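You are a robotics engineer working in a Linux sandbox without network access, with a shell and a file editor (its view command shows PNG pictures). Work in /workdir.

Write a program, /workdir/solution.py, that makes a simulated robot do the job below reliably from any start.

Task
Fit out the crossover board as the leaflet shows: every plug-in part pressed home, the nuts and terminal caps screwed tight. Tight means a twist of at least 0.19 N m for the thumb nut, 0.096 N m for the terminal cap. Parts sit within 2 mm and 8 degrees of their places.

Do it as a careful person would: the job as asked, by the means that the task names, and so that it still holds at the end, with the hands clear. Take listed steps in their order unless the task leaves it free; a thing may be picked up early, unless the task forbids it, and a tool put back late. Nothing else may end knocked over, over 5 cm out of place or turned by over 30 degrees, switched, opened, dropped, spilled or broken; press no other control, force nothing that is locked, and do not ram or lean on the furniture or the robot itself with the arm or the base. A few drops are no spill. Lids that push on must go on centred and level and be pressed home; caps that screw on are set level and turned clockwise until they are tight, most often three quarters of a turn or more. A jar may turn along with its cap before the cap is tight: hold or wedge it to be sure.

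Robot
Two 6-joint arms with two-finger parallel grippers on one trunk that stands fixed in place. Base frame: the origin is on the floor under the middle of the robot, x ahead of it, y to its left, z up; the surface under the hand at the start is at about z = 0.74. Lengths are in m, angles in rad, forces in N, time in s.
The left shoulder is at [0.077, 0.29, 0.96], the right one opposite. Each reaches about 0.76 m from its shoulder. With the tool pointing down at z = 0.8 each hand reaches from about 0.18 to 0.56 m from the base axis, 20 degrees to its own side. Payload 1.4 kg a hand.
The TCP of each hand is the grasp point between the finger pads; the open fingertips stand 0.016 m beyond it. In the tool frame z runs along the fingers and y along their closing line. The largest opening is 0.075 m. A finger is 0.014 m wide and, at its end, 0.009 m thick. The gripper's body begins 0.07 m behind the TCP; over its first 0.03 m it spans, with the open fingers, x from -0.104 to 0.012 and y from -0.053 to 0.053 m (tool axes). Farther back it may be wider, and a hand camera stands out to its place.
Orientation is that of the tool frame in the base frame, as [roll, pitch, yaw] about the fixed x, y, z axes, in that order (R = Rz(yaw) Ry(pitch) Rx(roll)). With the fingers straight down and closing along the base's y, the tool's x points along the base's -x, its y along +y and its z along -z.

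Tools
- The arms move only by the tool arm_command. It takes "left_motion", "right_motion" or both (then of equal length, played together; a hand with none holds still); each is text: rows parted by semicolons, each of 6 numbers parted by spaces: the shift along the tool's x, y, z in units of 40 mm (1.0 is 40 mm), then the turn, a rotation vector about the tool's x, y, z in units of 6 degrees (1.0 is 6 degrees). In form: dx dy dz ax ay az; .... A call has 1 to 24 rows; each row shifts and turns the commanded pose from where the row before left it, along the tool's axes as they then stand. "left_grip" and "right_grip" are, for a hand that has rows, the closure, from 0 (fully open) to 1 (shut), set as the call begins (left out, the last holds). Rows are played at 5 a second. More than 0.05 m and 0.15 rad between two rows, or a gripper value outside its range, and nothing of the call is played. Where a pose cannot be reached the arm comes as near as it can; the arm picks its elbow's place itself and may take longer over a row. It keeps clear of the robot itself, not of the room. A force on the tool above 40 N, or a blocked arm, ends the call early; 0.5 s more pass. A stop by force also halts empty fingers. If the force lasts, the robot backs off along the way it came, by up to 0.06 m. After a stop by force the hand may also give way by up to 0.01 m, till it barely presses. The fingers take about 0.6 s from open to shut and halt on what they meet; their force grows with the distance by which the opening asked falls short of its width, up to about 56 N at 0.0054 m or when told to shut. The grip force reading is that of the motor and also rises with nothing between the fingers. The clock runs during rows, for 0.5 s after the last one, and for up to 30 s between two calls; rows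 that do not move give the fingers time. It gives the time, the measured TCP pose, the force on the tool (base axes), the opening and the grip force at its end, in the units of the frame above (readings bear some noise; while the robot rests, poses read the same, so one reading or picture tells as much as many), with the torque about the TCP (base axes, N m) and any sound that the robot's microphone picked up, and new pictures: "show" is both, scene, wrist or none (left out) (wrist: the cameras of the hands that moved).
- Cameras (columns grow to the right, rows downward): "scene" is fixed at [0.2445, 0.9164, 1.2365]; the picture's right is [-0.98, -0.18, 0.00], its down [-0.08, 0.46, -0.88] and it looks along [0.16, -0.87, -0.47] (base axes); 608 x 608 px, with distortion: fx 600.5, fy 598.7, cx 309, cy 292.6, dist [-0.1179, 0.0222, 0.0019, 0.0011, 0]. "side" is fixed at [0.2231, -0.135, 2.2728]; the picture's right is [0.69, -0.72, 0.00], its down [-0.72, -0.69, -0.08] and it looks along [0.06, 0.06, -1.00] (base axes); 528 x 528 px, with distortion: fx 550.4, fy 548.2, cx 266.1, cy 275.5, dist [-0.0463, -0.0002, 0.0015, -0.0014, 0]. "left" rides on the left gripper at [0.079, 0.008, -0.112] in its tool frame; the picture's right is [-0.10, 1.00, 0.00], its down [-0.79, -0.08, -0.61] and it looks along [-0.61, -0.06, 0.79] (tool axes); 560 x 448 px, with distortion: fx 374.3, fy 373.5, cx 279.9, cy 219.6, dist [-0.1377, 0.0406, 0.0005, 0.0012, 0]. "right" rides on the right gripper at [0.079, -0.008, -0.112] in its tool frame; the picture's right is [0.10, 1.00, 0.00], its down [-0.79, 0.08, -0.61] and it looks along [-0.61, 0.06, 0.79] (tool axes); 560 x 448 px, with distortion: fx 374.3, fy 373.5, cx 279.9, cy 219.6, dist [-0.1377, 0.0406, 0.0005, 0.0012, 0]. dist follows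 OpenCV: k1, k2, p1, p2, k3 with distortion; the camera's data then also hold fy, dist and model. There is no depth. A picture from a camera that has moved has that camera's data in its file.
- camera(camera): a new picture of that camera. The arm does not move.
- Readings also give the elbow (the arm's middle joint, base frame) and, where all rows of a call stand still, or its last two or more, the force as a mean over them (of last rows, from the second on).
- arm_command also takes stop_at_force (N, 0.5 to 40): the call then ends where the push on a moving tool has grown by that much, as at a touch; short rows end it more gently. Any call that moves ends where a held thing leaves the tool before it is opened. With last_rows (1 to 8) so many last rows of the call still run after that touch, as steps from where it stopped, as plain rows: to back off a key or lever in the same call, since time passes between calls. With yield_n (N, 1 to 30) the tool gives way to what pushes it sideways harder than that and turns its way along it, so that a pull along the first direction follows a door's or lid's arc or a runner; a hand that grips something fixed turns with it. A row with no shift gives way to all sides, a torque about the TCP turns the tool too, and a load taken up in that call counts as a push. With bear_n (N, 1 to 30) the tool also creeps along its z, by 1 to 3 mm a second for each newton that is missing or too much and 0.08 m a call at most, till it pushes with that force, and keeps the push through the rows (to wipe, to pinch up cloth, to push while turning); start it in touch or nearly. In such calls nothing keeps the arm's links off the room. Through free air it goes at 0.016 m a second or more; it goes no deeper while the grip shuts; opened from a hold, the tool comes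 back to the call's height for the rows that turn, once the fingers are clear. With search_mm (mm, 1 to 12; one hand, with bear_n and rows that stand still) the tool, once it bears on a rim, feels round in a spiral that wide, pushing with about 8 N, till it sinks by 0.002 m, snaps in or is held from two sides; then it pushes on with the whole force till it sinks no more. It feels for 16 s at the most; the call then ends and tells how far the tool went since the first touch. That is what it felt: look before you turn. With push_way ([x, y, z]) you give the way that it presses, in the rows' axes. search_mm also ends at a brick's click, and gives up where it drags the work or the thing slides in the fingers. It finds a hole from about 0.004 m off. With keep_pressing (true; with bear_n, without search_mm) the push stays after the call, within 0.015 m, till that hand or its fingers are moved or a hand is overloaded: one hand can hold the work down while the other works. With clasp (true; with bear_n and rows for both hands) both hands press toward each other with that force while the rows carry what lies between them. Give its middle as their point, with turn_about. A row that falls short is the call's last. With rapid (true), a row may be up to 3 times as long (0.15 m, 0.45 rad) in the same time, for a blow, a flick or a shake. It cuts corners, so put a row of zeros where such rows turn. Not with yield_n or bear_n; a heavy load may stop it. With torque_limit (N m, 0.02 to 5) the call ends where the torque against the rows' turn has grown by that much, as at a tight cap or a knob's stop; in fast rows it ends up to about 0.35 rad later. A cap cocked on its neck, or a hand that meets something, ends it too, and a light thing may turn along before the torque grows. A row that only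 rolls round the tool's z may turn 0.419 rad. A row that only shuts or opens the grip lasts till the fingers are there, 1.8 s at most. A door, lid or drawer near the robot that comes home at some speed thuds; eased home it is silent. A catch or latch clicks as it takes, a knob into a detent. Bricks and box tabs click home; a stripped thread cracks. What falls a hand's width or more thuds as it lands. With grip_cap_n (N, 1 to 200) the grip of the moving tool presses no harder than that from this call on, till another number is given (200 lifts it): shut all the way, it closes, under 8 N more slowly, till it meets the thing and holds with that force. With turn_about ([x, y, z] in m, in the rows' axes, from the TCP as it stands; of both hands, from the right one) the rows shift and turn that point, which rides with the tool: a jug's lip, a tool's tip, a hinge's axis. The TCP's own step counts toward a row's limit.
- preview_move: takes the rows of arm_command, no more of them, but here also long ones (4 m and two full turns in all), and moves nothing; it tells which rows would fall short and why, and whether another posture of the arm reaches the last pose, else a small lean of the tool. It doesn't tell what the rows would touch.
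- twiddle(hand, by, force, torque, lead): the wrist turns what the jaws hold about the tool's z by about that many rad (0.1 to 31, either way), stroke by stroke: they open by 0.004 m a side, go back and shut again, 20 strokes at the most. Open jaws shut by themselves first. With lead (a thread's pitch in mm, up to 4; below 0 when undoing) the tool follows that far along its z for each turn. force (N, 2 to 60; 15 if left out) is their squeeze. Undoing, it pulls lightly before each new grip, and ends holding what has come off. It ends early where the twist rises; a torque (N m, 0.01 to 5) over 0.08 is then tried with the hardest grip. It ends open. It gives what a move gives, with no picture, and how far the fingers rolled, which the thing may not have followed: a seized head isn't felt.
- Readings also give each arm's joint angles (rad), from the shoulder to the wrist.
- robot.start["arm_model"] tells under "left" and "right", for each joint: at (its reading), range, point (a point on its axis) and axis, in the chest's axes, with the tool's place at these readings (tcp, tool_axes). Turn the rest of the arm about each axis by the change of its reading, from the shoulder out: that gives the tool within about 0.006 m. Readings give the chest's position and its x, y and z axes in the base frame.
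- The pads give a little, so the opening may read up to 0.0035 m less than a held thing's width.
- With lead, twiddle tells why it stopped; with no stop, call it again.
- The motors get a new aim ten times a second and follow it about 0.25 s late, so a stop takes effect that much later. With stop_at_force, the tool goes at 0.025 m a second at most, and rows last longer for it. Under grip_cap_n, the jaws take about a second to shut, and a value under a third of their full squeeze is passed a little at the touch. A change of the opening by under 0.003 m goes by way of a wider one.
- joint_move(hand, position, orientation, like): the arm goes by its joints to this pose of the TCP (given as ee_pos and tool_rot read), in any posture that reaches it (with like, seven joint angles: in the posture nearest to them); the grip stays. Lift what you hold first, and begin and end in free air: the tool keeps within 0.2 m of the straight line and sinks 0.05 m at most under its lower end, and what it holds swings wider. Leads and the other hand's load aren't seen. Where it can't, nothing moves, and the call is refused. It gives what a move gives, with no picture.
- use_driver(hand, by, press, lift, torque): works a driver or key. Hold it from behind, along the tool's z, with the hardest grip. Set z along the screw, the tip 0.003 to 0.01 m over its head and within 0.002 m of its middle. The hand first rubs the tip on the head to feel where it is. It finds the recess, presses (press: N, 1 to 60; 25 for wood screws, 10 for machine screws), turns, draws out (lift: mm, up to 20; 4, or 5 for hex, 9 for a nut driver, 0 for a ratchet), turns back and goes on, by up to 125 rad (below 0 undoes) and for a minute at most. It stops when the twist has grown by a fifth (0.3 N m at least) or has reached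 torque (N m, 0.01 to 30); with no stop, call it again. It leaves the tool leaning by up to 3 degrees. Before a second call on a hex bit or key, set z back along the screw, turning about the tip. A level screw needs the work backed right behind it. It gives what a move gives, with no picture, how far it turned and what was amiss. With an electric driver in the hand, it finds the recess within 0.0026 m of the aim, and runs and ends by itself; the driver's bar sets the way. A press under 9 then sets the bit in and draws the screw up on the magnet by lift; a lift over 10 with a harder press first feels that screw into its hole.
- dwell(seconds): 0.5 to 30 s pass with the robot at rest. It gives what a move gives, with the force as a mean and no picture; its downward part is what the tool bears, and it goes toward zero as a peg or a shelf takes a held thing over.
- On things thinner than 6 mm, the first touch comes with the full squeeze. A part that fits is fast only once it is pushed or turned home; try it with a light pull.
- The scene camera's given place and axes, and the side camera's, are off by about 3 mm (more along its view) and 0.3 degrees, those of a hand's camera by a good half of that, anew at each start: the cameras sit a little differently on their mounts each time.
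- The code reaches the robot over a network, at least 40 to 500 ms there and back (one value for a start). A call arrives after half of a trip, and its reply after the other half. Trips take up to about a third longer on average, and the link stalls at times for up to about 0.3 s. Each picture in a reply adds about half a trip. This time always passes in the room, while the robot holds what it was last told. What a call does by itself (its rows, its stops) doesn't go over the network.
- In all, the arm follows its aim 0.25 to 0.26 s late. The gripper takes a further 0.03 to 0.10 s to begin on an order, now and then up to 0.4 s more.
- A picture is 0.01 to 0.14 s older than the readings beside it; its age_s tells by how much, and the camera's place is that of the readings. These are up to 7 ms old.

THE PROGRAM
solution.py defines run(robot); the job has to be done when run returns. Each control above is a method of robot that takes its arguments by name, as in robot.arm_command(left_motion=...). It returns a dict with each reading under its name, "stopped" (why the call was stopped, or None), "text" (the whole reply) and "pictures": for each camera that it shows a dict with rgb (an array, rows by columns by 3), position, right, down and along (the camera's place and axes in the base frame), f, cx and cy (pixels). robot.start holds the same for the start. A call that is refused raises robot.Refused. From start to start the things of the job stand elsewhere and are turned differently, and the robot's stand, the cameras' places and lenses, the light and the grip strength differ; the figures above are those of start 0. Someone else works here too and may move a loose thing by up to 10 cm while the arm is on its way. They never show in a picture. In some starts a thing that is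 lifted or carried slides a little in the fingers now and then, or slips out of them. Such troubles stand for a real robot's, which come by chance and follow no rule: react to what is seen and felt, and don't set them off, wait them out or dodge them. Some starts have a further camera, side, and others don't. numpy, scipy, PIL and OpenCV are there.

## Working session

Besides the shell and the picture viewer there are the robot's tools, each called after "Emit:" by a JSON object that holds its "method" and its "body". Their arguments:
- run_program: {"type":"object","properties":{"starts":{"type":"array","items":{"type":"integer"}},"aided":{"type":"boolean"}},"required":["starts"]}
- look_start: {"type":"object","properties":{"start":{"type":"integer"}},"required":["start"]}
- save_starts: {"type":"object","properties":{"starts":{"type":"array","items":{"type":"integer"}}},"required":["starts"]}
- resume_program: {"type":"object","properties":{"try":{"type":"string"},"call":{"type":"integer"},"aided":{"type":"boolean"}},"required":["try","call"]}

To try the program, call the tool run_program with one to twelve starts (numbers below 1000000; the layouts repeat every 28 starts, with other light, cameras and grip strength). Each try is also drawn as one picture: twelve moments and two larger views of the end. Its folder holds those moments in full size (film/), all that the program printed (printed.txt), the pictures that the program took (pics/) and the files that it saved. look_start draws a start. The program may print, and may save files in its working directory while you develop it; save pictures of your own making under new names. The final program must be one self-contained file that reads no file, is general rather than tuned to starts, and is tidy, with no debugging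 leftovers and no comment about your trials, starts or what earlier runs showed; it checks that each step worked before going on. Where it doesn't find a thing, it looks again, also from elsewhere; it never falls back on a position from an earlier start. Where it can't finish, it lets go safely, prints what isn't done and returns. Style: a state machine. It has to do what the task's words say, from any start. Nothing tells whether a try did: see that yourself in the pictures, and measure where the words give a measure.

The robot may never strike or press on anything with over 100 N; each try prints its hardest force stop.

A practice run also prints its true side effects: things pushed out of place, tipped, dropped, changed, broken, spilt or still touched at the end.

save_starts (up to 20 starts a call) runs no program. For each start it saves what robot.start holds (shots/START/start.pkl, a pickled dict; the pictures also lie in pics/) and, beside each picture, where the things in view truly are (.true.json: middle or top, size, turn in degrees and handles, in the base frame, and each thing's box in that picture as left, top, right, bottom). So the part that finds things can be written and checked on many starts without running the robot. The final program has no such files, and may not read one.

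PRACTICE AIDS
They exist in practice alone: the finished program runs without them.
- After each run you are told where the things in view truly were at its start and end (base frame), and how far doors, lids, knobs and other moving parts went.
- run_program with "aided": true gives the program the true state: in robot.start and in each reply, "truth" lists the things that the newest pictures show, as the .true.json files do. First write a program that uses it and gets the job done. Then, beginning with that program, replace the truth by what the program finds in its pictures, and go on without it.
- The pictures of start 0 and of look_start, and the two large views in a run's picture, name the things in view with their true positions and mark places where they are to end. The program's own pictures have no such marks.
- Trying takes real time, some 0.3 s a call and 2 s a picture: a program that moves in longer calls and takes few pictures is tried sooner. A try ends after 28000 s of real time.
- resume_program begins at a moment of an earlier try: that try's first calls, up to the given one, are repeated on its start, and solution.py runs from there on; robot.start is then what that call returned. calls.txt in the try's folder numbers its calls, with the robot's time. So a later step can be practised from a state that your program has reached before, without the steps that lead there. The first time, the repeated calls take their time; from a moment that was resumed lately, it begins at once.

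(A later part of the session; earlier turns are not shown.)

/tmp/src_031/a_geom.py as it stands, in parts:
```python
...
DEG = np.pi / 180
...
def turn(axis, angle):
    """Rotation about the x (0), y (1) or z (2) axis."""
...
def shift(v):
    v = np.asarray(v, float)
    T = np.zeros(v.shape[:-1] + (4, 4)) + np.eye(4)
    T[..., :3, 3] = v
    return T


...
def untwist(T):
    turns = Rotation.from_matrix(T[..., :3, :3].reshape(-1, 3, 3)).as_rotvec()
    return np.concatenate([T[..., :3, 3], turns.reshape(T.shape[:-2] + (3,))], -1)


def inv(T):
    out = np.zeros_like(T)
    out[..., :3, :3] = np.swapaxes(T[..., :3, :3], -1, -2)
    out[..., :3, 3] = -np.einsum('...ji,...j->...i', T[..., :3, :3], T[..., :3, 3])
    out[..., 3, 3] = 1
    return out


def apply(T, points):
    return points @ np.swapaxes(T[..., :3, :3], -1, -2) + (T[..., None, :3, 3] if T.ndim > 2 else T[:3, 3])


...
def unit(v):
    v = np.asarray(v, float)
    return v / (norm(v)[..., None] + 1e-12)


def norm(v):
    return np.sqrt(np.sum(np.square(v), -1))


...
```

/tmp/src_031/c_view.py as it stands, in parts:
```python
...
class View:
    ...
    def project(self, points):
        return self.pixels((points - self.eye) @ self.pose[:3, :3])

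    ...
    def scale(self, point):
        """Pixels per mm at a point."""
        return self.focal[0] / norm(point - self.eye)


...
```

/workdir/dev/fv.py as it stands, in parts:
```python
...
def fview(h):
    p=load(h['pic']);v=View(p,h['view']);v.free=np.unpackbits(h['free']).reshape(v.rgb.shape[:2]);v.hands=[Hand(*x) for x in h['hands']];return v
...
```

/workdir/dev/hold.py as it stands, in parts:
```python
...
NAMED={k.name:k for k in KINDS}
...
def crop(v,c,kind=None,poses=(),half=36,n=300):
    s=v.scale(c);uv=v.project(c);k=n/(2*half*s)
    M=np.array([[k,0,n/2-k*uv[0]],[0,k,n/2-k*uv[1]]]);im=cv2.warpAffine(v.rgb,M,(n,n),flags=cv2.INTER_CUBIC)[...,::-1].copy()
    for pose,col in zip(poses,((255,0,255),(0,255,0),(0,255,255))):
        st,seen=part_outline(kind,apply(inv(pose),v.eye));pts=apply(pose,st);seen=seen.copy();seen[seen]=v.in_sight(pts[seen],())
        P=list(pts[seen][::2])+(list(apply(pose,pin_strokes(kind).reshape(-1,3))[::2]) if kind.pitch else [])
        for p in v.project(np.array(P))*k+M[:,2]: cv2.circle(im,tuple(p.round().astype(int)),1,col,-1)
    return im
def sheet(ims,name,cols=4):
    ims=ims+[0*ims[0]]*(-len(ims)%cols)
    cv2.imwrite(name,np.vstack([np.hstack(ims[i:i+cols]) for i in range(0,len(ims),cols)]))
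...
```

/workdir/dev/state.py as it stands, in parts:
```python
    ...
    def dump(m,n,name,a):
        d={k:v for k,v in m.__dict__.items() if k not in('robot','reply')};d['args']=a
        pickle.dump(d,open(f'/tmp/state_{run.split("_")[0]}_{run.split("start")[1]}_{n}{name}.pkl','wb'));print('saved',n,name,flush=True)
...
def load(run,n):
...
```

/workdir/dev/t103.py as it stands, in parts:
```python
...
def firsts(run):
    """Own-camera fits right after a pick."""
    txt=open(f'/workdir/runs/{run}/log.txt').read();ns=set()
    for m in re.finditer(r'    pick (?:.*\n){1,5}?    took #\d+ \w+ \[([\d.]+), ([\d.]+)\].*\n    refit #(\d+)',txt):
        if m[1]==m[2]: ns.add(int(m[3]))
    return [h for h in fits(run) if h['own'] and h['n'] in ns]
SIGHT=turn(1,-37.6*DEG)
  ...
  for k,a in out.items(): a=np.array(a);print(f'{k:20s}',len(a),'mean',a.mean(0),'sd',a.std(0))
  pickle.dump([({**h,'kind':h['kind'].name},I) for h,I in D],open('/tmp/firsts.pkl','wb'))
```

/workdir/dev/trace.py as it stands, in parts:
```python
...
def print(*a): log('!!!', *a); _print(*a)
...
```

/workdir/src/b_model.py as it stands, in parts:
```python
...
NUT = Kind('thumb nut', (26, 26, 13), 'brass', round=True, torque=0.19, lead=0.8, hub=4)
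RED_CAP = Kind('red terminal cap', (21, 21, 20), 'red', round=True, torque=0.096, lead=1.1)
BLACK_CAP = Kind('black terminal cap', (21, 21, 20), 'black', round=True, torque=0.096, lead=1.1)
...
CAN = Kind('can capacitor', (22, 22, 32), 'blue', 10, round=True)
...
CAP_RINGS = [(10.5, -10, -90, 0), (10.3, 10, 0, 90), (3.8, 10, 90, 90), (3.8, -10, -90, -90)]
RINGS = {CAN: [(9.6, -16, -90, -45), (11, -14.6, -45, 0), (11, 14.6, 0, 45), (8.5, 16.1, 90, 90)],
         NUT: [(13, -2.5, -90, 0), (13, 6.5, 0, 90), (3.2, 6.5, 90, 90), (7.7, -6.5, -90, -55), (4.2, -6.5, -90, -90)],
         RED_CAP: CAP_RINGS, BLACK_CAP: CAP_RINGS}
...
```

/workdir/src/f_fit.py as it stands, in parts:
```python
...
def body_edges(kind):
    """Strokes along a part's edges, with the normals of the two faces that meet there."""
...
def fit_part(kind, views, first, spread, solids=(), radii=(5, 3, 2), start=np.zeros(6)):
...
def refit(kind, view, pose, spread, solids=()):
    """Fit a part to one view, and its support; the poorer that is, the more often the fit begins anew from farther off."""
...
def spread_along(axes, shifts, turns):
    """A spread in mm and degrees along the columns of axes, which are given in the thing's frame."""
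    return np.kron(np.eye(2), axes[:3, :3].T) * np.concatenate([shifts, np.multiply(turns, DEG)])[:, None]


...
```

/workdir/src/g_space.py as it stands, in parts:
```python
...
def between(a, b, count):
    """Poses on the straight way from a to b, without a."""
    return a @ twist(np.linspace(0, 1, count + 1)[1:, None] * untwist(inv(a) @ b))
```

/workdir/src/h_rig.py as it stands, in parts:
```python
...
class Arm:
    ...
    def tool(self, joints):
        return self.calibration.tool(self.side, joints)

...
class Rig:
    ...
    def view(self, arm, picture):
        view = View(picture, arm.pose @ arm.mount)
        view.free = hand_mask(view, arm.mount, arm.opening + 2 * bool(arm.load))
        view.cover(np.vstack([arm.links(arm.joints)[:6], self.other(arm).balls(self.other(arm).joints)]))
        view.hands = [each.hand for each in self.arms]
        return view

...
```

```bash
cd /workdir; cat src/h_rig.py; cat dev/fv.py dev/hold.py dev/ed.py
```

```text
from g_space import *
import re


# ----------------------------------------------------------------- the arms

STICTION = np.array([3.0, 7.0, 5.0, 4.0, 4.5, 4.5]) * 1e-3
STIFFNESS = np.array([80, 80, 80, 10, 10, 10.0])
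ROW_UNITS = np.repeat([40, 6 * DEG], 3)
ROW_SHIFT, ROW_TURN = 42.0, 0.135


class Trouble(Exception):
    """A step did not work out."""


class Arm:
    """One arm: its readings, the aim that its motors hold, and what it carries.

    Adrift means that the controller has changed the aim by itself, so that it is only roughly known; the record of it
    also wanders a little with each move since the arm was last anchored."""

    def __init__(self, side, calibration, reply):
        self.side, self.calibration = side, calibration
        self.joints = self.aim = inverse(inv(ARM_BASE[side]) @ read_pose(reply, side))
        self.heading = self.sense = np.zeros(6)
        self.trim = np.eye(4)
        self.load = self.clear_opening = None
        self.adrift, self.moves = False, 0
        self.read(reply)

    def read(self, reply):
        joints = inverse(inv(ARM_BASE[self.side]) @ read_pose(reply, self.side))
        self.sense = np.clip(self.sense + self.heading * np.abs(joints - self.joints) / 0.003, -1, 1)
        self.joints, self.readings = joints, list(reply[self.side + '_joint angles'])
        self.opening = 1000 * reply[self.side + '_grip_width']
        self.squeeze = reply[self.side + '_grasp_force']
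        self.force = np.array(reply.get(self.side + '_mean force', reply[self.side + '_wrist_force']), float)

    def aim_through(self, aims):
        """The rows of arm_command that take the motors through these aims."""
        aims = np.vstack([self.aim, aims])
        for step in np.diff(aims, axis=0):
            self.heading = np.where(np.abs(step) > 0.0005, np.sign(step), self.heading)
        self.aim, self.moves = aims[-1], self.moves + 1
        poses = forward(aims)
        rows = untwist(inv(poses[:-1]) @ poses[1:]) / ROW_UNITS
        return ';'.join(' '.join(f'{value:.6f}' for value in row) for row in rows)

    @property
    def pose(self):
        return self.calibration.tool(self.side, self.joints, self.sense) @ self.trim

    @property
    def has_lost_load(self):
        return bool(self.load) and self.opening < 4

    @property
    def mount(self):
        return self.calibration.arms[self.side]['mount']

    @property
    def hand(self):
        return Hand(self.pose, self.opening)

    def solve(self, pose):
        return self.calibration.joints(self.side, pose @ inv(self.trim))

    def tool(self, joints):
        return self.calibration.tool(self.side, joints)

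    @property
    def foot(self):
        return self.calibration.arms[self.side]['foot']

    def posture(self, joints):
        """The angles that the joints truly have at these readings."""
        return inverse(inv(self.foot) @ self.tool(joints))

    def leeway(self, joints):
        """How far the joints keep from the ends of their ranges, both as read and truly."""
        return np.minimum(joint_room(joints), joint_room(self.posture(joints)) + 0.02)

    def links(self, joints):
        return place_balls(self.foot, link_balls(self.posture(joints)))

    def balls(self, joints, opening=None):
        """The whole arm, with what it carries, as balls."""
        hand = hand_balls(self.opening if opening is None else opening)
        if self.load:
            hand = np.vstack([hand, place_balls(self.load.in_hand, part_balls(self.load.kind))])
        return np.concatenate([self.links(joints), place_balls(self.tool(joints), hand)], -2)

    @staticmethod
    def spares_itself(joints):
        """Whether the hand keeps clear of its own arm, and the wrist of the arm's base."""
        links = link_balls(joints)
        return ((ball_gaps(place_balls(forward(joints), BODY_BALLS[[0, 2, -1]]), links[:, :6]) > 5)
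                & (links[:, 6, 0] * np.cos(joints[:, 0]) + links[:, 6, 1] * np.sin(joints[:, 0]) > 90))

    def can_take(self, joints, room=0.05):
        """Whether the joints are in range, with the hand clear of its own arm."""
        fine = joint_room(joints) > room
        fine[fine] = self.leeway(joints[fine]) > room
        fine[fine] = self.spares_itself(joints[fine])
        return fine

    def strain(self, joints, point, force, torque=(0, 0, 0)):
        """How far beyond the joints the motors have to aim for a force (N) at a point of the tool, and a torque (N m)."""
        poses = self.tool(joints[..., None, :] + 1e-4 * np.vstack([np.zeros(6), np.eye(6)])) @ shift(point)
        moves = untwist(inv(poses[..., :1, :, :]) @ poses[..., 1:, :, :]) / 1e-4
        axes = np.swapaxes(poses[..., 0, :3, :3], -1, -2)
        wrench = np.concatenate([axes @ np.multiply(force, 1e-3)[..., None], axes @ np.asarray(torque, float)[..., None]], -2)
        return (moves @ wrench)[..., 0] / STIFFNESS

    def sag(self, joints):
        """How far beyond the joints the motors have to aim to bear what the hand holds."""
        if not (self.load and self.load.kind.weight):
            return 0 * joints
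        return self.strain(joints, self.load.in_hand[:3, 3], self.load.kind.weight * EZ)

    @property
    def slack(self):
        """By how much friction, or a touch, keeps the joints from the aim."""
        return self.aim - self.joints - self.sag(self.joints)

    def aims(self, path):
        """Aims that draw the joints along the path in spite of their friction and their load."""
        slack, aims = np.clip(self.slack, -2 * STICTION, 2 * STICTION), []
        for joints, step in zip(path, np.diff(np.vstack([self.joints, path]), axis=0)):
            slack = np.clip(slack + 1.5 * step, np.minimum(slack, -STICTION), np.maximum(slack, STICTION))
            aims.append(joints + slack)
        return np.array(aims) + self.sag(path)


def pace(paths, speed=1.0):
    """Dense joint paths of any lengths as rows of one length that start and end gently."""
    fine = np.linspace(0, 1, 100)

    def at(path, shares):
        return np.stack([np.interp(shares, np.linspace(0, 1, len(path)), column) for column in path.T], -1)

    effort = 1e-6
    for path in paths.values():
        poses = forward(at(path, fine))
        steps = untwist(inv(poses[:-1]) @ poses[1:])
        effort = np.maximum(effort, np.maximum(norm(steps[:, :3]) / ROW_SHIFT, norm(steps[:, 3:]) / ROW_TURN))
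    spent = np.concatenate([[0], np.cumsum(effort)])
    count = int(spent[-1] / speed * 1.1 + 1.7)
    weights = np.minimum(1, 0.5 * np.minimum(np.arange(count) + 1.2, count - np.arange(count)))
    shares = np.interp(np.cumsum(weights) / weights.sum() * spent[-1], spent, fine)
    return {key: at(path, shares) for key, path in paths.items()}


class Rig:
    """Both arms, moved and read in the board frame."""

    def __init__(self, robot):
        self.robot = robot
        self.calibration = Calibration()
        self.sounds = []
        self.arms = [Arm(side, self.calibration, robot.start) for side in SIDES]

    def other(self, arm):
        return self.arms[1 - self.arms.index(arm)]

    def call(self, tool, **arguments):
        reply = getattr(self.robot, tool)(**arguments)
        for arm in self.arms:
            arm.read(reply)
        self.sounds += re.findall(r'\w+', ' '.join(re.findall('heard:(.*)', reply['text'])))
        return reply

    def play(self, aims, grips=None, hold=0, show='none', expected=(), **options):
        """Send the motors through the aims; grips are openings in mm. Only the expected reasons may end the move early."""
        aims = {arm: np.vstack([rows] + [rows[-1:]] * hold) for arm, rows in aims.items()}
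        count = len(next(iter(aims.values())))
        for first in range(0, count, 24):
            arguments = {arm.side + '_grip': float(np.clip(1 - opening / OPEN, 0, 1)) for arm, opening in (grips or {}).items()}
            before = {arm: arm.aim for arm in aims}
            for arm, rows in aims.items():
                arguments[arm.side + '_motion'] = arm.aim_through(rows[first:first + 24])
            try:
                reply = self.call('arm_command', show=show if first + 24 >= count else 'none', **arguments, **options)
            except self.robot.Refused as refusal:
                for arm in aims:
                    arm.aim = before[arm]
                raise Trouble(f'a move was refused: {refusal}')
            for arm in aims:
                arm.adrift |= f'{arm.side} hand out of reach' in reply['text']
            if reply['stopped']:
                for arm in aims:
                    arm.aim, arm.moves = arm.joints.copy(), np.inf
                if not any(reason in reply['stopped'] for reason in expected):
                    raise Trouble('a move was ' + reply['stopped'])
                break
        if any(arm.has_lost_load for arm in self.arms):
            raise Trouble('the part has slipped out of the fingers')
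        return reply

    def anchor(self, arm):
        """Give an arm in free air a known aim again, if it needs that."""
        if arm.adrift or arm.moves > 8:
            aim = arm.joints + arm.sag(arm.joints)
            pose = ARM_BASE[arm.side] @ forward(aim)
            try:
                self.call('joint_move', hand=arm.side, position=(pose[:3, 3] / 1000).tolist(), like=arm.readings,
                          orientation=Rotation.from_matrix(pose[:3, :3]).as_euler('xyz').tolist())
                arm.aim, arm.adrift, arm.moves = aim, False, 0
            except self.robot.Refused:
                arm.aim = aim + np.clip(arm.slack, -2 * STICTION, 2 * STICTION) if arm.adrift else arm.aim

    def follow(self, paths, speed=1.0, **options):
        """Move the arms together along joint paths."""
        rows = pace({arm: np.vstack([arm.joints, path]) for arm, path in paths.items()}, speed)
        return self.play({arm: arm.aims(path) for arm, path in rows.items()}, **options)

    def press(self, arm, point, force, torque=(0, 0, 0), rows=3, **options):
        """Stay put, and build up a force at a point of the tool, and a torque."""
        goal = arm.joints + arm.strain(arm.joints, point, force, torque)
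        return self.play({arm: np.linspace(arm.aim, goal, rows + 1)[1:]}, hold=2, expected=['blocked'], **options)

    def line(self, arm, pose):
        path = arm.solve(between(arm.pose, pose, 8))
        if arm.leeway(path).min() < -0.02:
            raise Trouble('a pose is out of reach')
        return path

    def slide(self, arm, pose, speed=0.3, **options):
        """Move the tool on a straight line."""
        return self.follow({arm: self.line(arm, pose)}, speed, **options)

    def settle(self, arm, pose):
        """Nudge the fingertips, by a few mm at a time, to where the tool pose puts them; returns the miss that is left."""
        for allowed in (1, 1, 1.5, 3, np.inf):
            miss = apply(pose, FINGER_TIP * EZ) - apply(arm.pose, FINGER_TIP * EZ)
            if norm(miss) < allowed:
                return miss
            step = arm.solve(shift(0.8 * miss / max(norm(miss) / 4, 1)) @ arm.pose) - arm.solve(arm.pose)
            against = np.clip(arm.slack, -STICTION, STICTION) * (arm.slack * step < 0)
            self.play({arm: (arm.aim + step - against)[None]}, hold=1)

    def grip(self, arm, opening, **options):
        return self.play({arm: arm.aim[None]}, {arm: opening}, **options)

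    def view(self, arm, picture):
        view = View(picture, arm.pose @ arm.mount)
        view.free = hand_mask(view, arm.mount, arm.opening + 2 * bool(arm.load))
        view.cover(np.vstack([arm.links(arm.joints)[:6], self.other(arm).balls(self.other(arm).joints)]))
        view.hands = [each.hand for each in self.arms]
        return view

    def learn(self, arm, view, solids):
        """Look for the board in a fresh view; where it shows, improve the calibration and the view's pose."""
        calibration, side = self.calibration, arm.side
        if view.sees(view.project(PRINT_LINES[:, 2])).sum() < 14:
            return False
        found = track_board(view, solids, np.clip(2 * calibration.doubt(side, arm.joints), 1.5, 8))
        if found is None:
            return False
        pose, information = found[:2]
        calibration.add(side, arm.joints, arm.sense, pose, information)
        calibration.fit(1)
        expected = calibration.camera(side, arm.joints, arm.sense) @ PIVOT
        gain = np.linalg.solve(information + np.linalg.inv(3 * calibration.MISFIT), information)
        view.pose = expected @ twist(gain @ untwist(inv(expected) @ pose @ PIVOT)) @ inv(PIVOT)
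        arm.trim = inv(calibration.tool(side, arm.joints, arm.sense)) @ view.pose @ inv(arm.mount)
        view.hands = [each.hand for each in self.arms]
        return True
import sys;sys.path[:0]=['/workdir/dev','/workdir/src']
from hold import *
def fits(run):
    C=[c for c in calls(run) if isinstance(c[2],dict)];f=open(f'/workdir/runs/{run}/fits.pkl','rb');out=[]
    while True:
        try: h=pickle.load(f)
        except EOFError: break
        h['kind']=NAMED[h['kind']];h['run']=run
        if h['seq']: h['pic']=C[h['seq'][0]][2]['pictures'][h['seq'][1]];out.append(h)
    return out
def fview(h):
    p=load(h['pic']);v=View(p,h['view']);v.free=np.unpackbits(h['free']).reshape(v.rgb.shape[:2]);v.hands=[Hand(*x) for x in h['hands']];return v
if __name__=='__main__':
    ims=[]
    for h in fits(sys.argv[1]):
        if int(sys.argv[2])<=h['n']<=int(sys.argv[3]):
            v=fview(h);im=crop(v,h['post'][:3,3],h['kind'],[h['prior'],h['post']],half=28)
            if 'g' in sys.argv[4:]: im=(255*(im/255)**0.5).astype(np.uint8)
            cv2.putText(im,f"#{h['n']} {h['support']:.2f}",(3,14),0,0.5,(0,255,255),1);ims.append(im)
    sheet(ims[:15],'/workdir/dev/t.png',5)
import sys;sys.path[:0]=['/workdir/dev','/workdir/src']
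from rec import calls,load
from n_main import *
import pickle
np.set_printoptions(precision=1,suppress=True,linewidth=200)
NAMED={k.name:k for k in KINDS}
def holds(run,kinds=None):
    C=calls(run);C=[c for c in C if isinstance(c[2],dict)];f=open(f'/workdir/runs/{run}/holds.pkl','rb');out=[]
    while True:
        try: h=pickle.load(f)
        except EOFError: break
        h['kind']=NAMED[h['kind']];h['run']=run
        if kinds and h['kind'] not in kinds: continue
        h['pic']=C[h['seq'][0]][2]['pictures'][h['seq'][1]];out.append(h)
    return out,C
def view_of(h):
    v=View(load(h['pic']),h['view']);v.free=hand_mask(v,h['mount'],h['opening']+2);v.hands=[Hand(*x) for x in h['hands']];return v
def crop(v,c,kind=None,poses=(),half=36,n=300):
    s=v.scale(c);uv=v.project(c);k=n/(2*half*s)
    M=np.array([[k,0,n/2-k*uv[0]],[0,k,n/2-k*uv[1]]]);im=cv2.warpAffine(v.rgb,M,(n,n),flags=cv2.INTER_CUBIC)[...,::-1].copy()
    for pose,col in zip(poses,((255,0,255),(0,255,0),(0,255,255))):
        st,seen=part_outline(kind,apply(inv(pose),v.eye));pts=apply(pose,st);seen=seen.copy();seen[seen]=v.in_sight(pts[seen],())
        P=list(pts[seen][::2])+(list(apply(pose,pin_strokes(kind).reshape(-1,3))[::2]) if kind.pitch else [])
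        for p in v.project(np.array(P))*k+M[:,2]: cv2.circle(im,tuple(p.round().astype(int)),1,col,-1)
    return im
def sheet(ims,name,cols=4):
    ims=ims+[0*ims[0]]*(-len(ims)%cols)
    cv2.imwrite(name,np.vstack([np.hstack(ims[i:i+cols]) for i in range(0,len(ims),cols)]))
if __name__=='__main__':
    ims=[]
    for run in sys.argv[2:]:
        for h in holds(run,[k for k in KINDS if sys.argv[1] in k.name])[0]:
            v=view_of(h);P=h['tool']@h['post'];im=crop(v,P[:3,3],h['kind'],[P]);cv2.putText(im,f"{run[9:]} #{h['n']} {h['support']:.2f}",(3,14),0,0.5,(0,255,255),1);ims.append(im)
    sheet(ims[:20],'/workdir/dev/t.png',5)
def sub(f,a,b,n=1):
    f='/workdir/'+(f if '/' in f else 'src/'+f)
    s=open(f).read(); assert s.count(a)==n,(f,a,s.count(a))
    open(f,'w').write(s.replace(a,b))
def between(f,a,b,new):
    f='/workdir/'+(f if '/' in f else 'src/'+f)
    s=open(f).read(); i=s.index(a); j=s.index(b,i+1) if b else len(s)
    open(f,'w').write(s[:i]+new+s[j:])
```

```bash
cd /workdir; cat dev/layouts.py | head -60; python - <<'E'
import pickle,numpy as np
L=pickle.load(open('dev/layouts.pkl','rb'))
print(type(L), len(L))
x=L[0] if not isinstance(L,dict) else next(iter(L.values()))
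print(type(x)); print(str(x)[:1500])
E
```

```text
import sys;sys.path[:0]=['/workdir/dev','/workdir/src']
from n_main import *
import pickle,glob,json
class Fake:
    class Refused(Exception): pass
    def __init__(s,n): s.start=pickle.load(open(f'/workdir/shots/{n}/start.pkl','rb'))
def setboard(m,B):
    c=m.calibration;c.state[:3]=(np.array(B)-c.USUAL[:3])/c.SPREAD[:3];c.arms=c.unpack(c.state)
if __name__=='__main__':
  out={}
  for s in range(28):
    R=Fake(s);best=[]
    for bx in (350,400,450,500):
        for by in (-130,-80,-30,20,70,120):
            sc=0
            for name,p in R.start['pictures'].items():
                if name not in('scene','side'): continue
                v=View(p,camera_pose(p))
                def brown(x0,x1,y0,y1):
                    g=np.stack(np.meshgrid(np.arange(x0,x1,6.),np.arange(y0,y1,6.),752),-1).reshape(-1,3)+[bx,by,0]
                    c=sample(v.rgb.astype(np.float32),v.project(g))+3;return np.sum(np.clip(np.log(c[:,0]/c[:,2]),0,0.7)-0.35)
                sc+=brown(-98,98,-152,152)+brown(26,54,185,435)+brown(-64,-36,185,435)
            best.append((sc,bx,by))
    _,bx,by=max(best)
    m=Fitter(R);setboard(m,[bx,by,756]);m.find_leaflet([],0)
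    T={}
    for f in glob.glob(f'/workdir/shots/{s}/pics/*.true.json'):
        for t in json.load(open(f))['things']: T[(t['name'],tuple(t['centre']))]=t
    P=np.array([t['centre'] for t in T.values()])*1000-[bx,by,756]
    print(s,bx,by,m.leaflet[:2,3].round(),round(np.arctan2(m.leaflet[1,0],m.leaflet[0,0])/DEG),'x',P[:,0].min().round(),P[:,0].max().round(),'y',P[:,1].min().round(),P[:,1].max().round(),'tilts',sorted({t['tilt'] for t in T.values()}))
    out[s]=(bx,by,m.leaflet,list(T.values()))
  pickle.dump(out,open('/workdir/dev/layouts.pkl','wb'))
<class 'dict'> 28
<class 'tuple'>
(400, -30, array([[ 8.67667910e-01,  7.85286935e-02,  4.90902884e-01,
         2.25200000e+02],
       [-6.83478957e-02,  9.96911854e-01, -3.86693788e-02,
         8.32000000e+01],
       [-4.92423560e-01,  0.00000000e+00,  8.70355696e-01,
        -1.60000000e+01],
       [ 0.00000000e+00,  0.00000000e+00,  0.00000000e+00,
         1.00000000e+00]]), [{'name': 'large coil', 'centre': [0.317, -0.516, 0.753], 'size': [0.056, 0.056, 0.026], 'yaw': -157.0, 'tilt': 0, 'foot_top_z': [0.74, 0.766]}, {'name': 'medium coil', 'centre': [0.599, -0.279, 0.751], 'size': [0.044, 0.044, 0.022], 'yaw': -36.0, 'tilt': 0, 'foot_top_z': [0.74, 0.762], 'box': [10, 292, 49, 324]}, {'name': 'small coil', 'centre': [0.274, 0.015, 0.749], 'size': [0.034, 0.034, 0.018], 'yaw': 57.0, 'tilt': 0, 'foot_top_z': [0.74, 0.758], 'box': [125, 12, 172, 58]}, {'name': 'film capacitor', 'centre': [0.568, 0.109, 0.748], 'size': [0.031, 0.016, 0.033], 'yaw': -114.0, 'tilt': 90, 'foot_top_z': [0.74, 0.756], 'box': [275, 261, 305, 288]}, {'name': 'box capacitor', 'centre': [0.404, 0.336, 0.746], 'size': [0.026, 0.013, 0.028], 'yaw': 35.0, 'tilt': 90, 'foot_top_z': [0.74, 0.753], 'box': [475, 120, 510, 154]}, {'name': 'film capacitor',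 'centre': [0.309, 0.472, 0.748], 'size': [0.031, 0.016, 0.033], 'yaw': -93.0, 'tilt': 90, 'foot_top_z': [0.74, 0.756]}, {'name': 'can capacitor', 'centre': [0.298, 0.167, 0.751], 'size': [0.022, 0.022, 0.04], 'yaw': 23.0, 'tilt': 90, 'foot_top_z': [0.74, 0.762], 'box': [301, 23, 352, 
```

```bash
cd /workdir; cat dev/plansim.py; ls dev/t9[6-9].py dev/t10*.py; for f in dev/t99.py dev/t100.py dev/t101.py dev/t102.py; do echo "== $f"; head -c 1500 $f; done
```

```text
"""Runs the state machine on the 28 layouts with ideal motion and noisy 'measurements': tests the planning alone."""
import sys;sys.path[:0]=['/workdir/dev','/workdir/src']
from layouts import *
import n_main,l_work,m_fit,k_see,time,traceback
np.set_printoptions(precision=2,suppress=True,linewidth=200)
NAMED={k.name:k for k in KINDS}
L=pickle.load(open('/workdir/dev/layouts.pkl','rb'))
VERBOSE='-v' in sys.argv
class Dummy: eye=np.array([0,0,500.])
class Sim(Fitter):
    def call(s,tool,**a): return dict(stopped=None,text='')
    def anchor(s,arm): pass
    def play(s,aims,grips=None,hold=0,show='none',expected=(),**o):
        s.calls+=1
        for arm,rows in aims.items():
            arm.aim=rows[-1];arm.joints=rows[-1]-arm.sag(rows[-1]);s.low=min(s.low,joint_room(rows).min())
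        for arm,op in (grips or {}).items(): arm.opening=op if op>0 else s.width-1.4
        return dict(stopped='torque grew' if o.get('grip_cap_n')==LIGHT_GRIP and s.rng.random()<0.5 else None,text='')
    def aims_exact(s): pass
    def press(s,*a,**k): pass
    def settle(s,arm,pose): arm.joints=arm.aim=arm.solve(pose);return np.zeros(3)
    def picture(s,*a): return None
    def look(s,arm,reply=None): d=Dummy();d.eye=(arm.pose@arm.mount)[:3,3];return d
    def take(s,arm,part,widths,*a,**k): s.width=widths[1];super().take(arm,part,widths,*a,**k);s.jiggle(arm)
    def jiggle(s,arm): arm.load.in_hand=twist(s.rng.normal(0,1,6)*[.8,0,.8,0,.7*DEG,0])@arm.load.in_hand
    def check_hold(s,*a,**k): return 0.8
    def examine(s,arm):
        for _ in range(2 if arm.load.kind is CAN else 1): s.present(arm,[])
        p=arm.load
        if p.kind is CAN and not getattr(p,'rolled',0): p.in_hand=p.in_hand@turn(2,s.rng.uniform(0,np.pi));p.rolled=1
        p.pins_known=p.steady=True
    def inspect(s,part): 
        v=s.look_closely(part.pose[:3,3],2);part.sure=True
        if not v: s.note('NO VIEW')
        return True
    def confirm(s,*a): return True
    def find_way_in(s,arm,place,pose): s.slide(arm,shift([0,0,4*bool(place.kind.torque)])@pose@inv(arm.load.in_hand))
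    def wrench(s,*a): return True
    def screw_down(s,part): s.width=part.kind.size[0];return super().screw_down(part)
    def note(s,*a): s.notes.append(' '.join(map(str,a)))
Arm.aims=lambda arm,path: path+arm.sag(path)
l_work.refit=lambda kind,view,pose,*a,**k:(pose,0.8)
l_work.likeness=lambda *a:1
def rest(kind,t,B,rng):
    c=1000*np.array(t['centre'])-B
    if not kind.pitch: return shift(c)
    tilt=t['tilt']*DEG;sgn=rng.choice([-1,1])
    P=turn(2,t['yaw']*DEG-np.pi/2)@turn(1,sgn*tilt)
    return shift(c+P[:3,2]*4)@P
def run(s,seed=0):
    bx,by,leaf,T=L[s];rng=np.random.default_rng(1000*seed+s)
    job=Job.__new__(Job);n_main.Fitter=Sim;job.__init__(Fake(s));m=job.rig;m.rng,m.calls,m.low,m.notes=rng,0,9,[]
    m.random=np.random.default_rng(seed)
    m.calibration.state[4:]=rng.normal(0,.6,60);setboard(m,[bx,by,756]);m.calibration.sightings={k:[1] for k in SIDES}
    if s in(23,26): leaf=shift([240,-30,leaf[2,3]])
    m.backdrop=[BACK_OF_BENCH,Solid(leaf@shift([57,0,140]),[62,216,165])]
    m.parts=[Part(NAMED[t['name']],rest(NAMED[t['name']],t,[bx,by,756],rng)) for t in T]
    for kind in (RED_CAP,BLACK_CAP):
        while True:
            c=np.array([rng.uniform(-130,200),rng.uniform(-500,-100),TABLE+9.5])
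            if gaps(np.array([[*c,11]]),m.obstacles()[1:])>12: break
        m.parts.append(Part(kind,shift(c)))
    for p in m.parts: p.pins_known=p.kind is not CAN and rng.random()<.8;p.steady=True
    job.surveyed=True;state=State.CHOOSE;count=Counter();t0=time.time();line=''
    n_main.print=lambda *a:m.note('!!',job.place and job.place.kind.name,*a)
    while state not in(State.END,State.REVIEW,State.FINISH):
        if state is State.LOCATE: line+=f'\n   {job.place.kind.name[:9]}:'
        if state.name in('PICK','SET_DOWN','FIT','EXAMINE'): line+=' '+state.name[:3].lower()
        n=job.passes;count[state.name]+=1
        if state is State.SEARCH: m.note('SEARCH');break
        state=job.step(state)
        if job.passes>n: line+=' pass';count['PASS']+=1
    print(f'{s:2d} done {len(job.done)} picks {count["PICK"]} downs {count["SET_DOWN"]} passes {count["PASS"]} calls {m.calls} room {m.low:.2f} cpu {time.time()-t0:.0f}',dict(Counter(m.notes)),line if VERBOSE else '',flush=True)
    return job
if __name__=='__main__':
    seed=int(([a[2:] for a in sys.argv if a[:2]=='-s']+[0])[0])
    for s in [int(a) for a in sys.argv[1:] if a.isdigit()] or range(28):
        try: run(s,seed)
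        except Exception: print(s,traceback.format_exc())
dev/t10.py
dev/t100.py
dev/t101.py
dev/t102.py
dev/t103.py
dev/t96.py
dev/t97.py
dev/t98.py
dev/t99.py
== dev/t99.py
import sys;sys.path[:0]=['/workdir/dev','/workdir/src']
import state,numpy as np
from n_main import *
np.set_printoptions(precision=2,suppress=True,linewidth=200)
m=state.load('031_start10','801travel_in_turn')
goals,grips=m.args
print({a.side:g for a,g in goals.items()},grips)
L,R=m.arms
for a in m.arms: print(a.side,a.joints,a.opening,a.pose[:3,3],a.tool(goals[a])[:3,3],a.tool(goals[a])[:3,2],bool(a.load))
print('between goals',m.room_between(L,goals[L],R,goals[R]))
for first in m.arms:
    second=m.other(first);j=first.joints
    first.joints=goals[first]
    for k,path in enumerate(islice(m.routes(second,goals[second],max(second.opening,grips.get(second,0))),8)):
        rows = pace({arm: {second:path}.get(arm, np.array([arm.joints] * 2)) for arm in m.arms}, 0.6)
        a, b = (np.vstack([arm.joints, rows[arm]]) for arm in m.arms)
        print(second.side,k,m.pass_each_other({second:path}),m.room_between(L,a,R,b)[-12:].round(0))
    first.joints=j
== dev/t100.py
import sys;sys.path[:0]=['/workdir/dev','/workdir/src']
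import state,numpy as np,time
from n_main import *
np.set_printoptions(precision=2,suppress=True,linewidth=200)
Fitter.run_paths=lambda m,paths,grips,**k: print('   run',{a.side:len(p) for a,p in paths.items()})
m=state.load('031_start10','801travel_in_turn')
goals,grips=m.args
t=time.time();m.travel(goals,grips);print(time.time()-t)
m=state.load('031_start4',184)
t=time.time();m.travel({a:PARKED[a.side] for a in m.arms});print(time.time()-t)
for run,n in (('031_start1','145lay_aside'),('031_start7','155lay_aside')):
    m=state.load(run,n);arm,place=m.args;p=arm.load
    g=Grasps(p.kind,inv(p.in_hand)[None]);print(run,'tips',g.tip_heights(),'tilt',np.arccos(-g.poses[0,2,2])/DEG,'closing',g.poses[0,:3,1],len(list(islice(m.free_places(arm,p,place.pose[:3,3]),5))))
== dev/t101.py
from plansim import *
def upto(s,word,seed=0,nth=1):
    class Stop(BaseException): pass
    old=Sim.note;box=[]
    def note(m,*a):
        if word in ' '.join(map(str,a)):
            box.append(m)
            if len(box)>=nth: raise Stop()
    Sim.note=note;o=Job.step;J=[]
    def step(j,st): J[:]=[j];return o(j,st)
    Job.step=step
    try: run(s,seed)
    except Stop: pass
    Sim.note,Job.step=old,o
    return J[0],J[0].rig
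if __name__=='__main__':
  for s in (6,10):
    j,m=upto(s,'cannot be reached');kind=j.place.kind
    for p in m.loose():
        if p.kind is kind:
            print(s,p.kind.name,p.pose[:3,3],'base',apply(inv(m.calibration.arms['base']),p.pose[:3,3]),[(q.kind.name,(q.pose-p.pose)[:3,3].round()) for q in m.parts if q is not p and norm((q.pose-p.pose)[:3,3])<60])
            for arm in m.arms:
                g=square_grasps(p);c=m.posture_cost(arm,p.pose@g.poses,30);J=m.calibration.joints(arm.side,p.pose@g.poses)
                ok=np.isfinite(c);print('  ',arm.side,len(g),ok.sum(),'best leeway',arm.leeway(J).max().round(2),'room ok',np.isfinite(m.room_cost(arm,p.pose@g.poses[ok],g.width[ok]+6,p)).sum() if ok.any() else 0)
  for s in (18,19):
    j,m=upto(s,'no room');arm=m.holder;p=arm.load;g=Grasps(p.kind,inv(p.in_hand)[None])
    print(s,arm.side,p.kind.name,'tips',g.tip_heights(),'z',g.poses[0,:3,2],'closing',g.poses[0,:3,1],arm.pose[:3,3])
== dev/t102.py
from plansim import *
old=Sim.plan_way
def pw(m,place,starts,most=3):
    way,cost=old(m,place,starts,most)
    if not place.kind.pitch and len(starts)==2 and not getattr(m,'quiet',0):
        g=head_grasps(place.kind);least={a.side[0]:float(np.min(g.cost+m.fitting(a,place,g)[0]).round(1)) for a in m.arms}
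        picks={a.side[0]:float(starts[a].cost.min(initial=np.inf).round(1)) for a in m.arms}
        s=''
        if way:
            a,gr=way[0];c,p,sp=m.fitting(a,place,Grasps(place.kind,gr[None]));J=a.solve(shift([0,0,place.lift+15])@p[0]@gr)
            s=f'{a.side[0]} cost {cost:.1f} fit {c[0]:.1f} tilt {np.arccos(-gr[2,2])/DEG:.0f} leeway {a.leeway(J):.2f} elbow {J[2]:.2f} span {sp[0]:.1f}'
        print('    ',place.kind.name[:6],place.y,'least',least,'picks',picks,s)
    return way,cost
Sim.plan_way=pw
la=Sim.lay_aside
def lay(m,*a): m.quiet=1;la(m,*a);m.quiet=0
Sim.lay_aside=lay
n_main.PLACES=PLACES[:8]
for s in map(int,sys.argv[1:]): run(s)
```

```bash
cd /workdir; cat > dev/t104.py <<'E'
import sys;sys.path[:0]=['/workdir/dev','/workdir/src']
from fv import *
import f_fit,collections,b_model
from t103 import SIGHT
D=pickle.load(open('/tmp/firsts.pkl','rb'))
for h,I in D: h['kind']=NAMED[h['kind']]
caps=[(h,I,fview(h)) for h,I in D if 'cap' in h['kind'].name and h['kind'].torque]
nuts=[(h,I,fview(h)) for h,I in D if h['kind'] is NUT]
def test(S):
    o=[]
    for h,I,v in S:
        k=h['kind'];P=h['tool']@I
        o.append((fit_part(k,[v],P,spread_along(inv(I)@SIGHT,(1,.3,.4),(.3,.5,.3)),(),(4,3,2))[1],refit(k,v,P,spread_along(inv(I),(2,.4,2),(.7,4,.7)))[1]))
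    o=np.array(o);np.set_printoptions(precision=2);print('  tight',o[:,0],'\n  wide ',o[:,1])
full=list(CAP_RINGS)
for name,R in (('full',full),('plain',full[:2])):
    RINGS[RED_CAP]=RINGS[BLACK_CAP]=R;body_edges.cache_clear();print(name);test(caps)
full=RINGS[NUT]
for name,R in (('full',full),('plain',full[:2])):
    RINGS[NUT]=R;body_edges.cache_clear();print(name);test(nuts[:16])
RINGS[NUT]=full;RINGS[RED_CAP]=RINGS[BLACK_CAP]=CAP_RINGS;body_edges.cache_clear()
ims=[]
for h,I,v in caps[:10]+nuts[:5]:
    k=h['kind'];P=h['tool']@I;p,s,_=fit_part(k,[v],P,spread_along(inv(I)@SIGHT,(1,.3,.4),(.3,.5,.3)),(),(4,3,2))
    im=crop(v,P[:3,3],k,[p],half=24);cv2.putText(im,f"{h['run'][2:]} #{h['n']} {s:.2f}",(3,14),0,0.5,(0,255,255),1);ims.append(im)
sheet(ims,'dev/t.png',5)
E
python dev/t104.py; python - <<'E'
import pickle,collections
L=pickle.load(open('/workdir/dev/layouts.pkl','rb'))
c=collections.defaultdict(collections.Counter)
for s,(bx,by,l,T) in L.items():
    for t in T: c[t['name']][t['tilt']]+=1
for k,v in c.items(): print(k,dict(v))
E
```

```text
full
  tight [0.61 0.6  0.52 0.48 0.3  0.63 0.63 0.62] 
  wide  [0.74 0.71 0.77 0.49 0.74 0.73 0.68 0.73]
plain
  tight [0.64 0.62 0.57 0.42 0.3  0.66 0.62 0.71] 
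  wide  [0.76 0.73 0.8  0.48 0.74 0.77 0.78 0.77]
full
  tight [0.82 0.71 0.77 0.76 0.64 0.71 0.61 0.64 0.79 0.68 0.79 0.74] 
  wide  [0.84 0.76 0.8  0.8  0.76 0.76 0.67 0.7  0.8  0.79 0.78 0.75]
plain
  tight [0.83 0.63 0.7  0.71 0.66 0.73 0.65 0.69 0.74 0.74 0.78 0.77] 
  wide  [0.84 0.7  0.78 0.78 0.81 0.74 0.72 0.74 0.75 0.75 0.77 0.78]
large coil {0: 28}
medium coil {0: 28}
small coil {0: 28}
film capacitor {90: 54, 49: 1, 45: 1}
box capacitor {90: 28}
can capacitor {90: 26, 57: 1, 53: 1}
cement resistor {90: 51, 58: 1, 129: 1, 111: 1, 108: 1, 114: 1}
power resistor {90: 25, 66: 1, 104: 2}
tweeter fuse {90: 28}
link plug {90: 25, 110: 2, 117: 1}
load plug {0: 1, 90: 25, 41: 1, 1: 1}
thumb nut {0: 84}
```

View /workdir/dev/t.png

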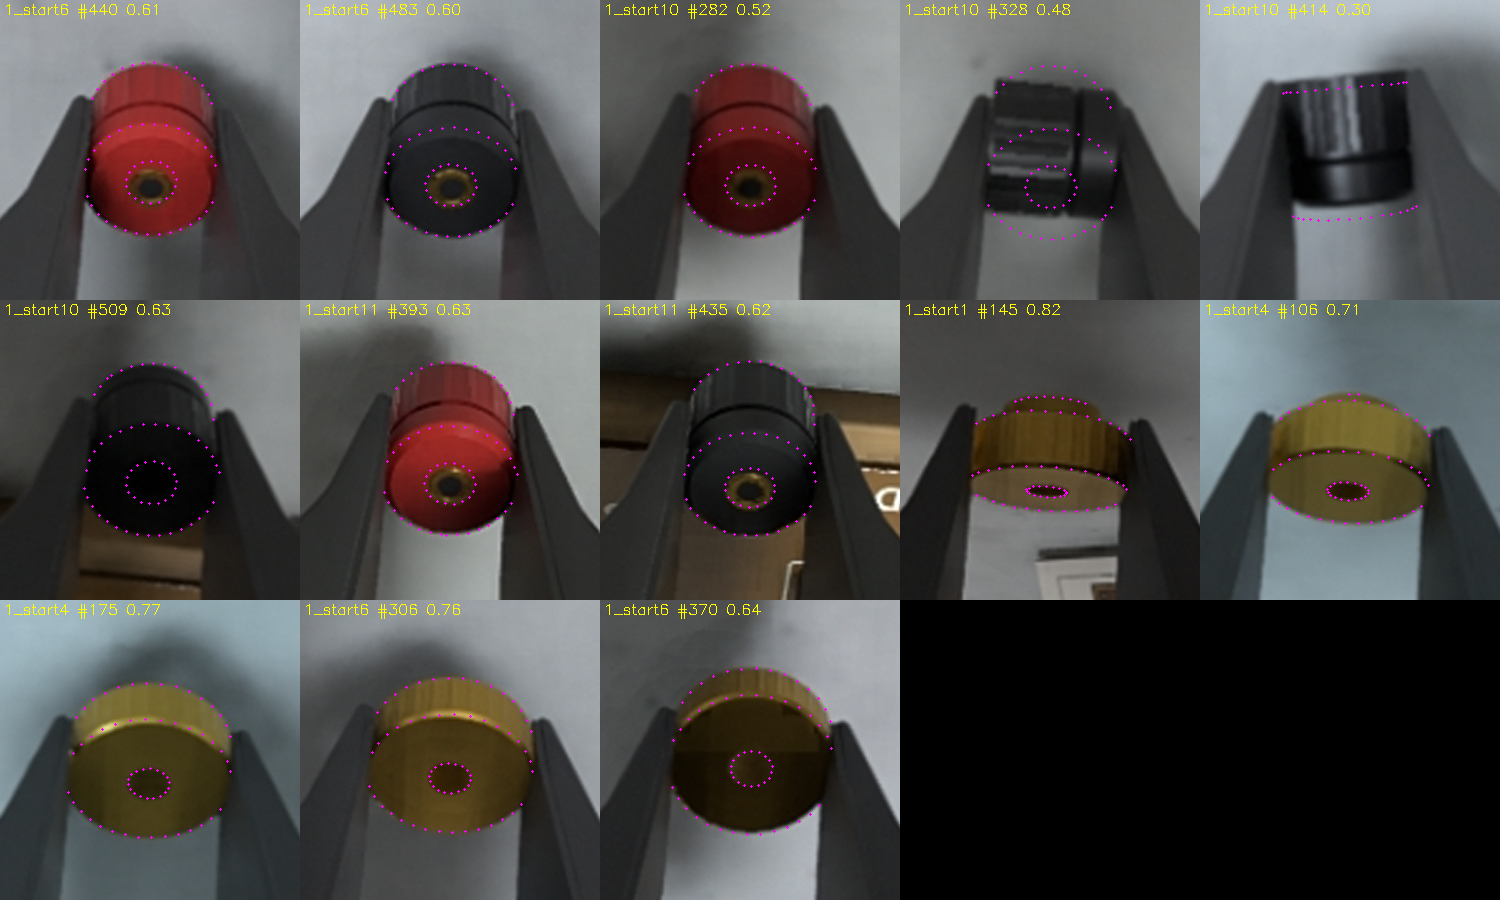

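```bash
cd /workdir; cat > dev/t105.py <<'E'
import sys;sys.path[:0]=['/workdir/dev','/workdir/src']
from fv import *
from t103 import SIGHT
D=pickle.load(open('/tmp/firsts.pkl','rb'))
for h,I in D: h['kind']=NAMED[h['kind']]
caps=[(h,I,fview(h)) for h,I in D if 'cap' in h['kind'].name and h['kind'].torque]
np.set_printoptions(precision=2,linewidth=200)
def test(R):
    RINGS[RED_CAP]=RINGS[BLACK_CAP]=R;body_edges.cache_clear();o=[]
    for h,I,v in caps:
        k=h['kind'];P=h['tool']@I
        o.append([fit_part(k,[v],P@turn(0,f),spread_along(inv(I@turn(0,f))@SIGHT,(1,.3,1),(.3,.5,.3)),(),(4,3,2))[1] for f in (0,np.pi)])
    return np.array(o)
good=[0,1,2,6,7]
def model(p): return [(p[0],-10,-90,0),(p[1],p[2],0,0),(p[3],p[4],0,45),(p[5],p[6],45,90),(p[7],p[6],90,90),(p[8],p[6],90,90)]
p=np.array([10.5,10.3,3,10,8.5,9,10,3.8,2.3]);best=test(model(p))[good,0].mean();print(best)
for it in range(2):
    for i in range(len(p)):
        for d in (-.8,-.4,.4,.8):
            q=p.copy();q[i]+=d;s=test(model(q))[good,0].mean()
            if s>best+0.002: best,p=s,q
    print(best,p)
print(test(model(p)).T)
M=model(p)
for drop in range(1,6): print('without',M[drop],test(M[:drop]+M[drop+1:]).T)
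E
python dev/t105.py
```

```text
0.6798883215414557
0.8192499729156868 [10.9 11.1  3.  10.4  8.5  9.  10.   3.4  1.9]
0.8299084229891303 [10.9 11.1  3.  10.4  8.1  9.  10.   3.4  1.9]
[[0.84 0.81 0.8  0.44 0.2  0.56 0.87 0.84]
 [0.55 0.55 0.58 0.28 0.45 0.67 0.63 0.62]]
without (np.float64(11.100000000000001), np.float64(3.0), 0, 0) [[0.83 0.79 0.8  0.43 0.19 0.59 0.86 0.83]
 [0.66 0.7  0.68 0.4  0.5  0.69 0.71 0.68]]
without (np.float64(10.4), np.float64(8.1), 0, 45) [[0.83 0.8  0.81 0.44 0.21 0.47 0.84 0.82]
 [0.6  0.59 0.57 0.28 0.38 0.7  0.62 0.6 ]]
without (np.float64(9.0), np.float64(10.0), 45, 90) [[0.85 0.8  0.78 0.53 0.19 0.63 0.86 0.85]
 [0.55 0.55 0.58 0.28 0.49 0.67 0.63 0.62]]
without (np.float64(3.4), np.float64(10.0), 90, 90) [[0.83 0.79 0.83 0.4  0.2  0.6  0.87 0.84]
 [0.55 0.55 0.58 0.28 0.45 0.67 0.63 0.62]]
without (np.float64(1.8999999999999997), np.float64(10.0), 90, 90) [[0.83 0.81 0.77 0.42 0.2  0.57 0.85 0.83]
 [0.55 0.55 0.58 0.28 0.45 0.67 0.63 0.62]]
```

```bash
cd /workdir; python - <<'E'
import sys;sys.path[:0]=['dev']
from ed import *
between('b_model.py','CAP_RINGS =','RINGS = {CAN',"CAP_RINGS = [(10.9, -10, -90, 0), (11, 3, 0, 0), (10.4, 8.1, 0, 45), (9, 10, 45, 90), (3.4, 10, 90, 90), (2, 10, 90, 90),\n             (2.3, -10, -90, -90)]\n")
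E
cat src/g_space.py | sed -n 1,76p | grep -n "part_balls" -A12 | head -30
cat > dev/t106.py <<'E'
import sys;sys.path[:0]=['/workdir/dev','/workdir/src']
from fv import *
from t103 import SIGHT
D=pickle.load(open('/tmp/firsts.pkl','rb'))
for h,I in D: h['kind']=NAMED[h['kind']]
rng=np.random.default_rng(0)
def both(kind,view,tool,I):
    pose,axes=tool@I,inv(I)
    near,support,_=fit_part(kind,[view],pose,spread_along(axes@SIGHT,(1,.3,.4),(.3,.5,.3)),(),(4,3,2))
    far,better=refit(kind,view,pose,spread_along(axes,(2,.4,2),(.7,4,.7)))
    c=body_edges(kind)[0][:,0]
    apart=norm(view.project(apply(far,c))-view.project(apply(near,c))).max()/view.scale(pose[:3,3])
    return near,far,[support,better,apart,norm((near-pose)[:3,3])]
out=[]
for h,I in D:
    k=h['kind'];v=fview(h);T=h['tool']
    near,far,f=both(k,v,T,I);out.append((k.name,h['run'],h['n'],'none',*f,0,0,0,0));J=inv(T)@near
    g=-T[2,:3]*[1,0,1]
    for name,M in (('slide4',shift(-4*unit(g))),('side4',shift([4*rng.choice([-1,1]),0,0])),('turn10',shift([0,0,8])@turn(1,rng.choice([-10,10])*DEG)@shift([0,0,-8]))):
        n2,f2,f=both(k,v,T,M@J)
        e=lambda P:(norm((inv(near)@P)[:2,3]),norm(untwist(inv(near)@P)[3:])/DEG)
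        out.append((k.name,h['run'],h['n'],name,*f,*e(n2),*e(f2)))
pickle.dump(out,open('/tmp/t106.pkl','wb'))
E
time python dev/t106.py; python - <<'E'
import pickle,numpy as np
np.set_printoptions(precision=2,suppress=True,linewidth=200)
O=pickle.load(open('/tmp/t106.pkl','rb'))
for name in ('none','slide4','side4','turn10'):
    a=np.array([o[4:] for o in O if o[3]==name]);print(name,len(a));print(np.percentile(a,[2,10,50,90,98],axis=0))
for o in O:
    if o[3]=='none' and (o[4]<0.5 or o[6]>2 or o[7]>1.5): print(o[:3],np.array(o[4:8]))
E
```

```text
28:def part_balls(kind):
29-    """Points on the corners, edges and pins of a part."""
30-    points = body_edges(kind)[0][:, -1]
31-    if kind.pitch:
32-        points = np.vstack([points, [[0, y, -kind.half[2] - PIN_LENGTH] for y in (kind.pitch / 2, -kind.pitch / 2)]])
33-    return np.c_[points, np.ones(len(points))]
34-
35-
36-def gaps(balls, solids, reach=30.0):
37-    """The smallest distance of each set of balls from the solids, as far as reach."""
38-    flat = balls.reshape(-1, 4)
39-    best = np.full(len(flat), reach)
40-    low, high = (flat[:, :3] - flat[:, 3:] - reach).T.copy(), (flat[:, :3] + flat[:, 3:] + reach).T.copy()
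none 79
[[0.41 0.59 0.05 0.08 0.   0.   0.   0.  ]
 [0.54 0.66 0.08 0.12 0.   0.   0.   0.  ]
 [0.71 0.76 0.4  0.35 0.   0.   0.   0.  ]
 [0.8  0.83 1.42 0.78 0.   0.   0.   0.  ]
 [0.84 0.84 2.75 1.35 0.   0.   0.   0.  ]]
slide4 79
[[0.23 0.56 0.28 0.06 0.1  0.01 0.34 0.09]
 [0.31 0.67 1.17 0.17 0.18 0.02 0.75 0.21]
 [0.43 0.76 2.81 0.48 3.25 0.05 1.41 1.12]
 [0.62 0.83 4.27 0.89 4.13 0.12 2.21 3.81]
 [0.75 0.84 4.96 1.07 4.52 0.19 3.06 5.45]]
side4 79
[[0.16 0.58 2.   0.06 0.1  0.01 0.43 0.09]
 [0.27 0.66 3.19 0.13 0.26 0.02 0.68 0.18]
 [0.35 0.75 3.78 0.36 2.96 0.05 1.04 1.31]
 [0.48 0.83 4.71 0.93 4.15 0.15 1.73 3.74]
 [0.56 0.85 5.47 1.19 4.57 0.24 2.81 4.93]]
turn10 79
[[ 0.35  0.56  0.9   0.07  0.1   9.76  0.05  0.1 ]
 [ 0.39  0.66  1.65  0.12  0.19  9.85  0.11  0.34]
 [ 0.5   0.74  2.66  0.38  0.81  9.98  0.51  1.78]
 [ 0.61  0.81  4.21  0.8   1.55 10.1   1.19  5.83]
 [ 0.65  0.84  5.39  1.05  2.16 10.16  2.08  8.58]]
('medium coil', '031_start1', 73) [0.5  0.65 2.27 0.21]
('medium coil', '031_start1', 90) [0.75 0.7  2.15 0.65]
('large coil', '031_start6', 56) [0.73 0.71 2.53 0.08]
('medium coil', '031_start7', 92) [0.79 0.67 3.04 0.13]
('black terminal cap', '031_start10', 328) [0.41 0.51 3.22 0.08]
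('black terminal cap', '031_start10', 414) [0.21 0.63 2.53 0.17]
('can capacitor', '031_start11', 592) [0.73 0.74 0.13 1.57]
('can capacitor', '028_start3', 56) [0.42 0.66 1.47 0.27]
('can capacitor', '028_start5', 53) [0.5  0.62 0.85 0.83]
real	0m17.172s
user	0m17.254s
sys	0m0.088s
```

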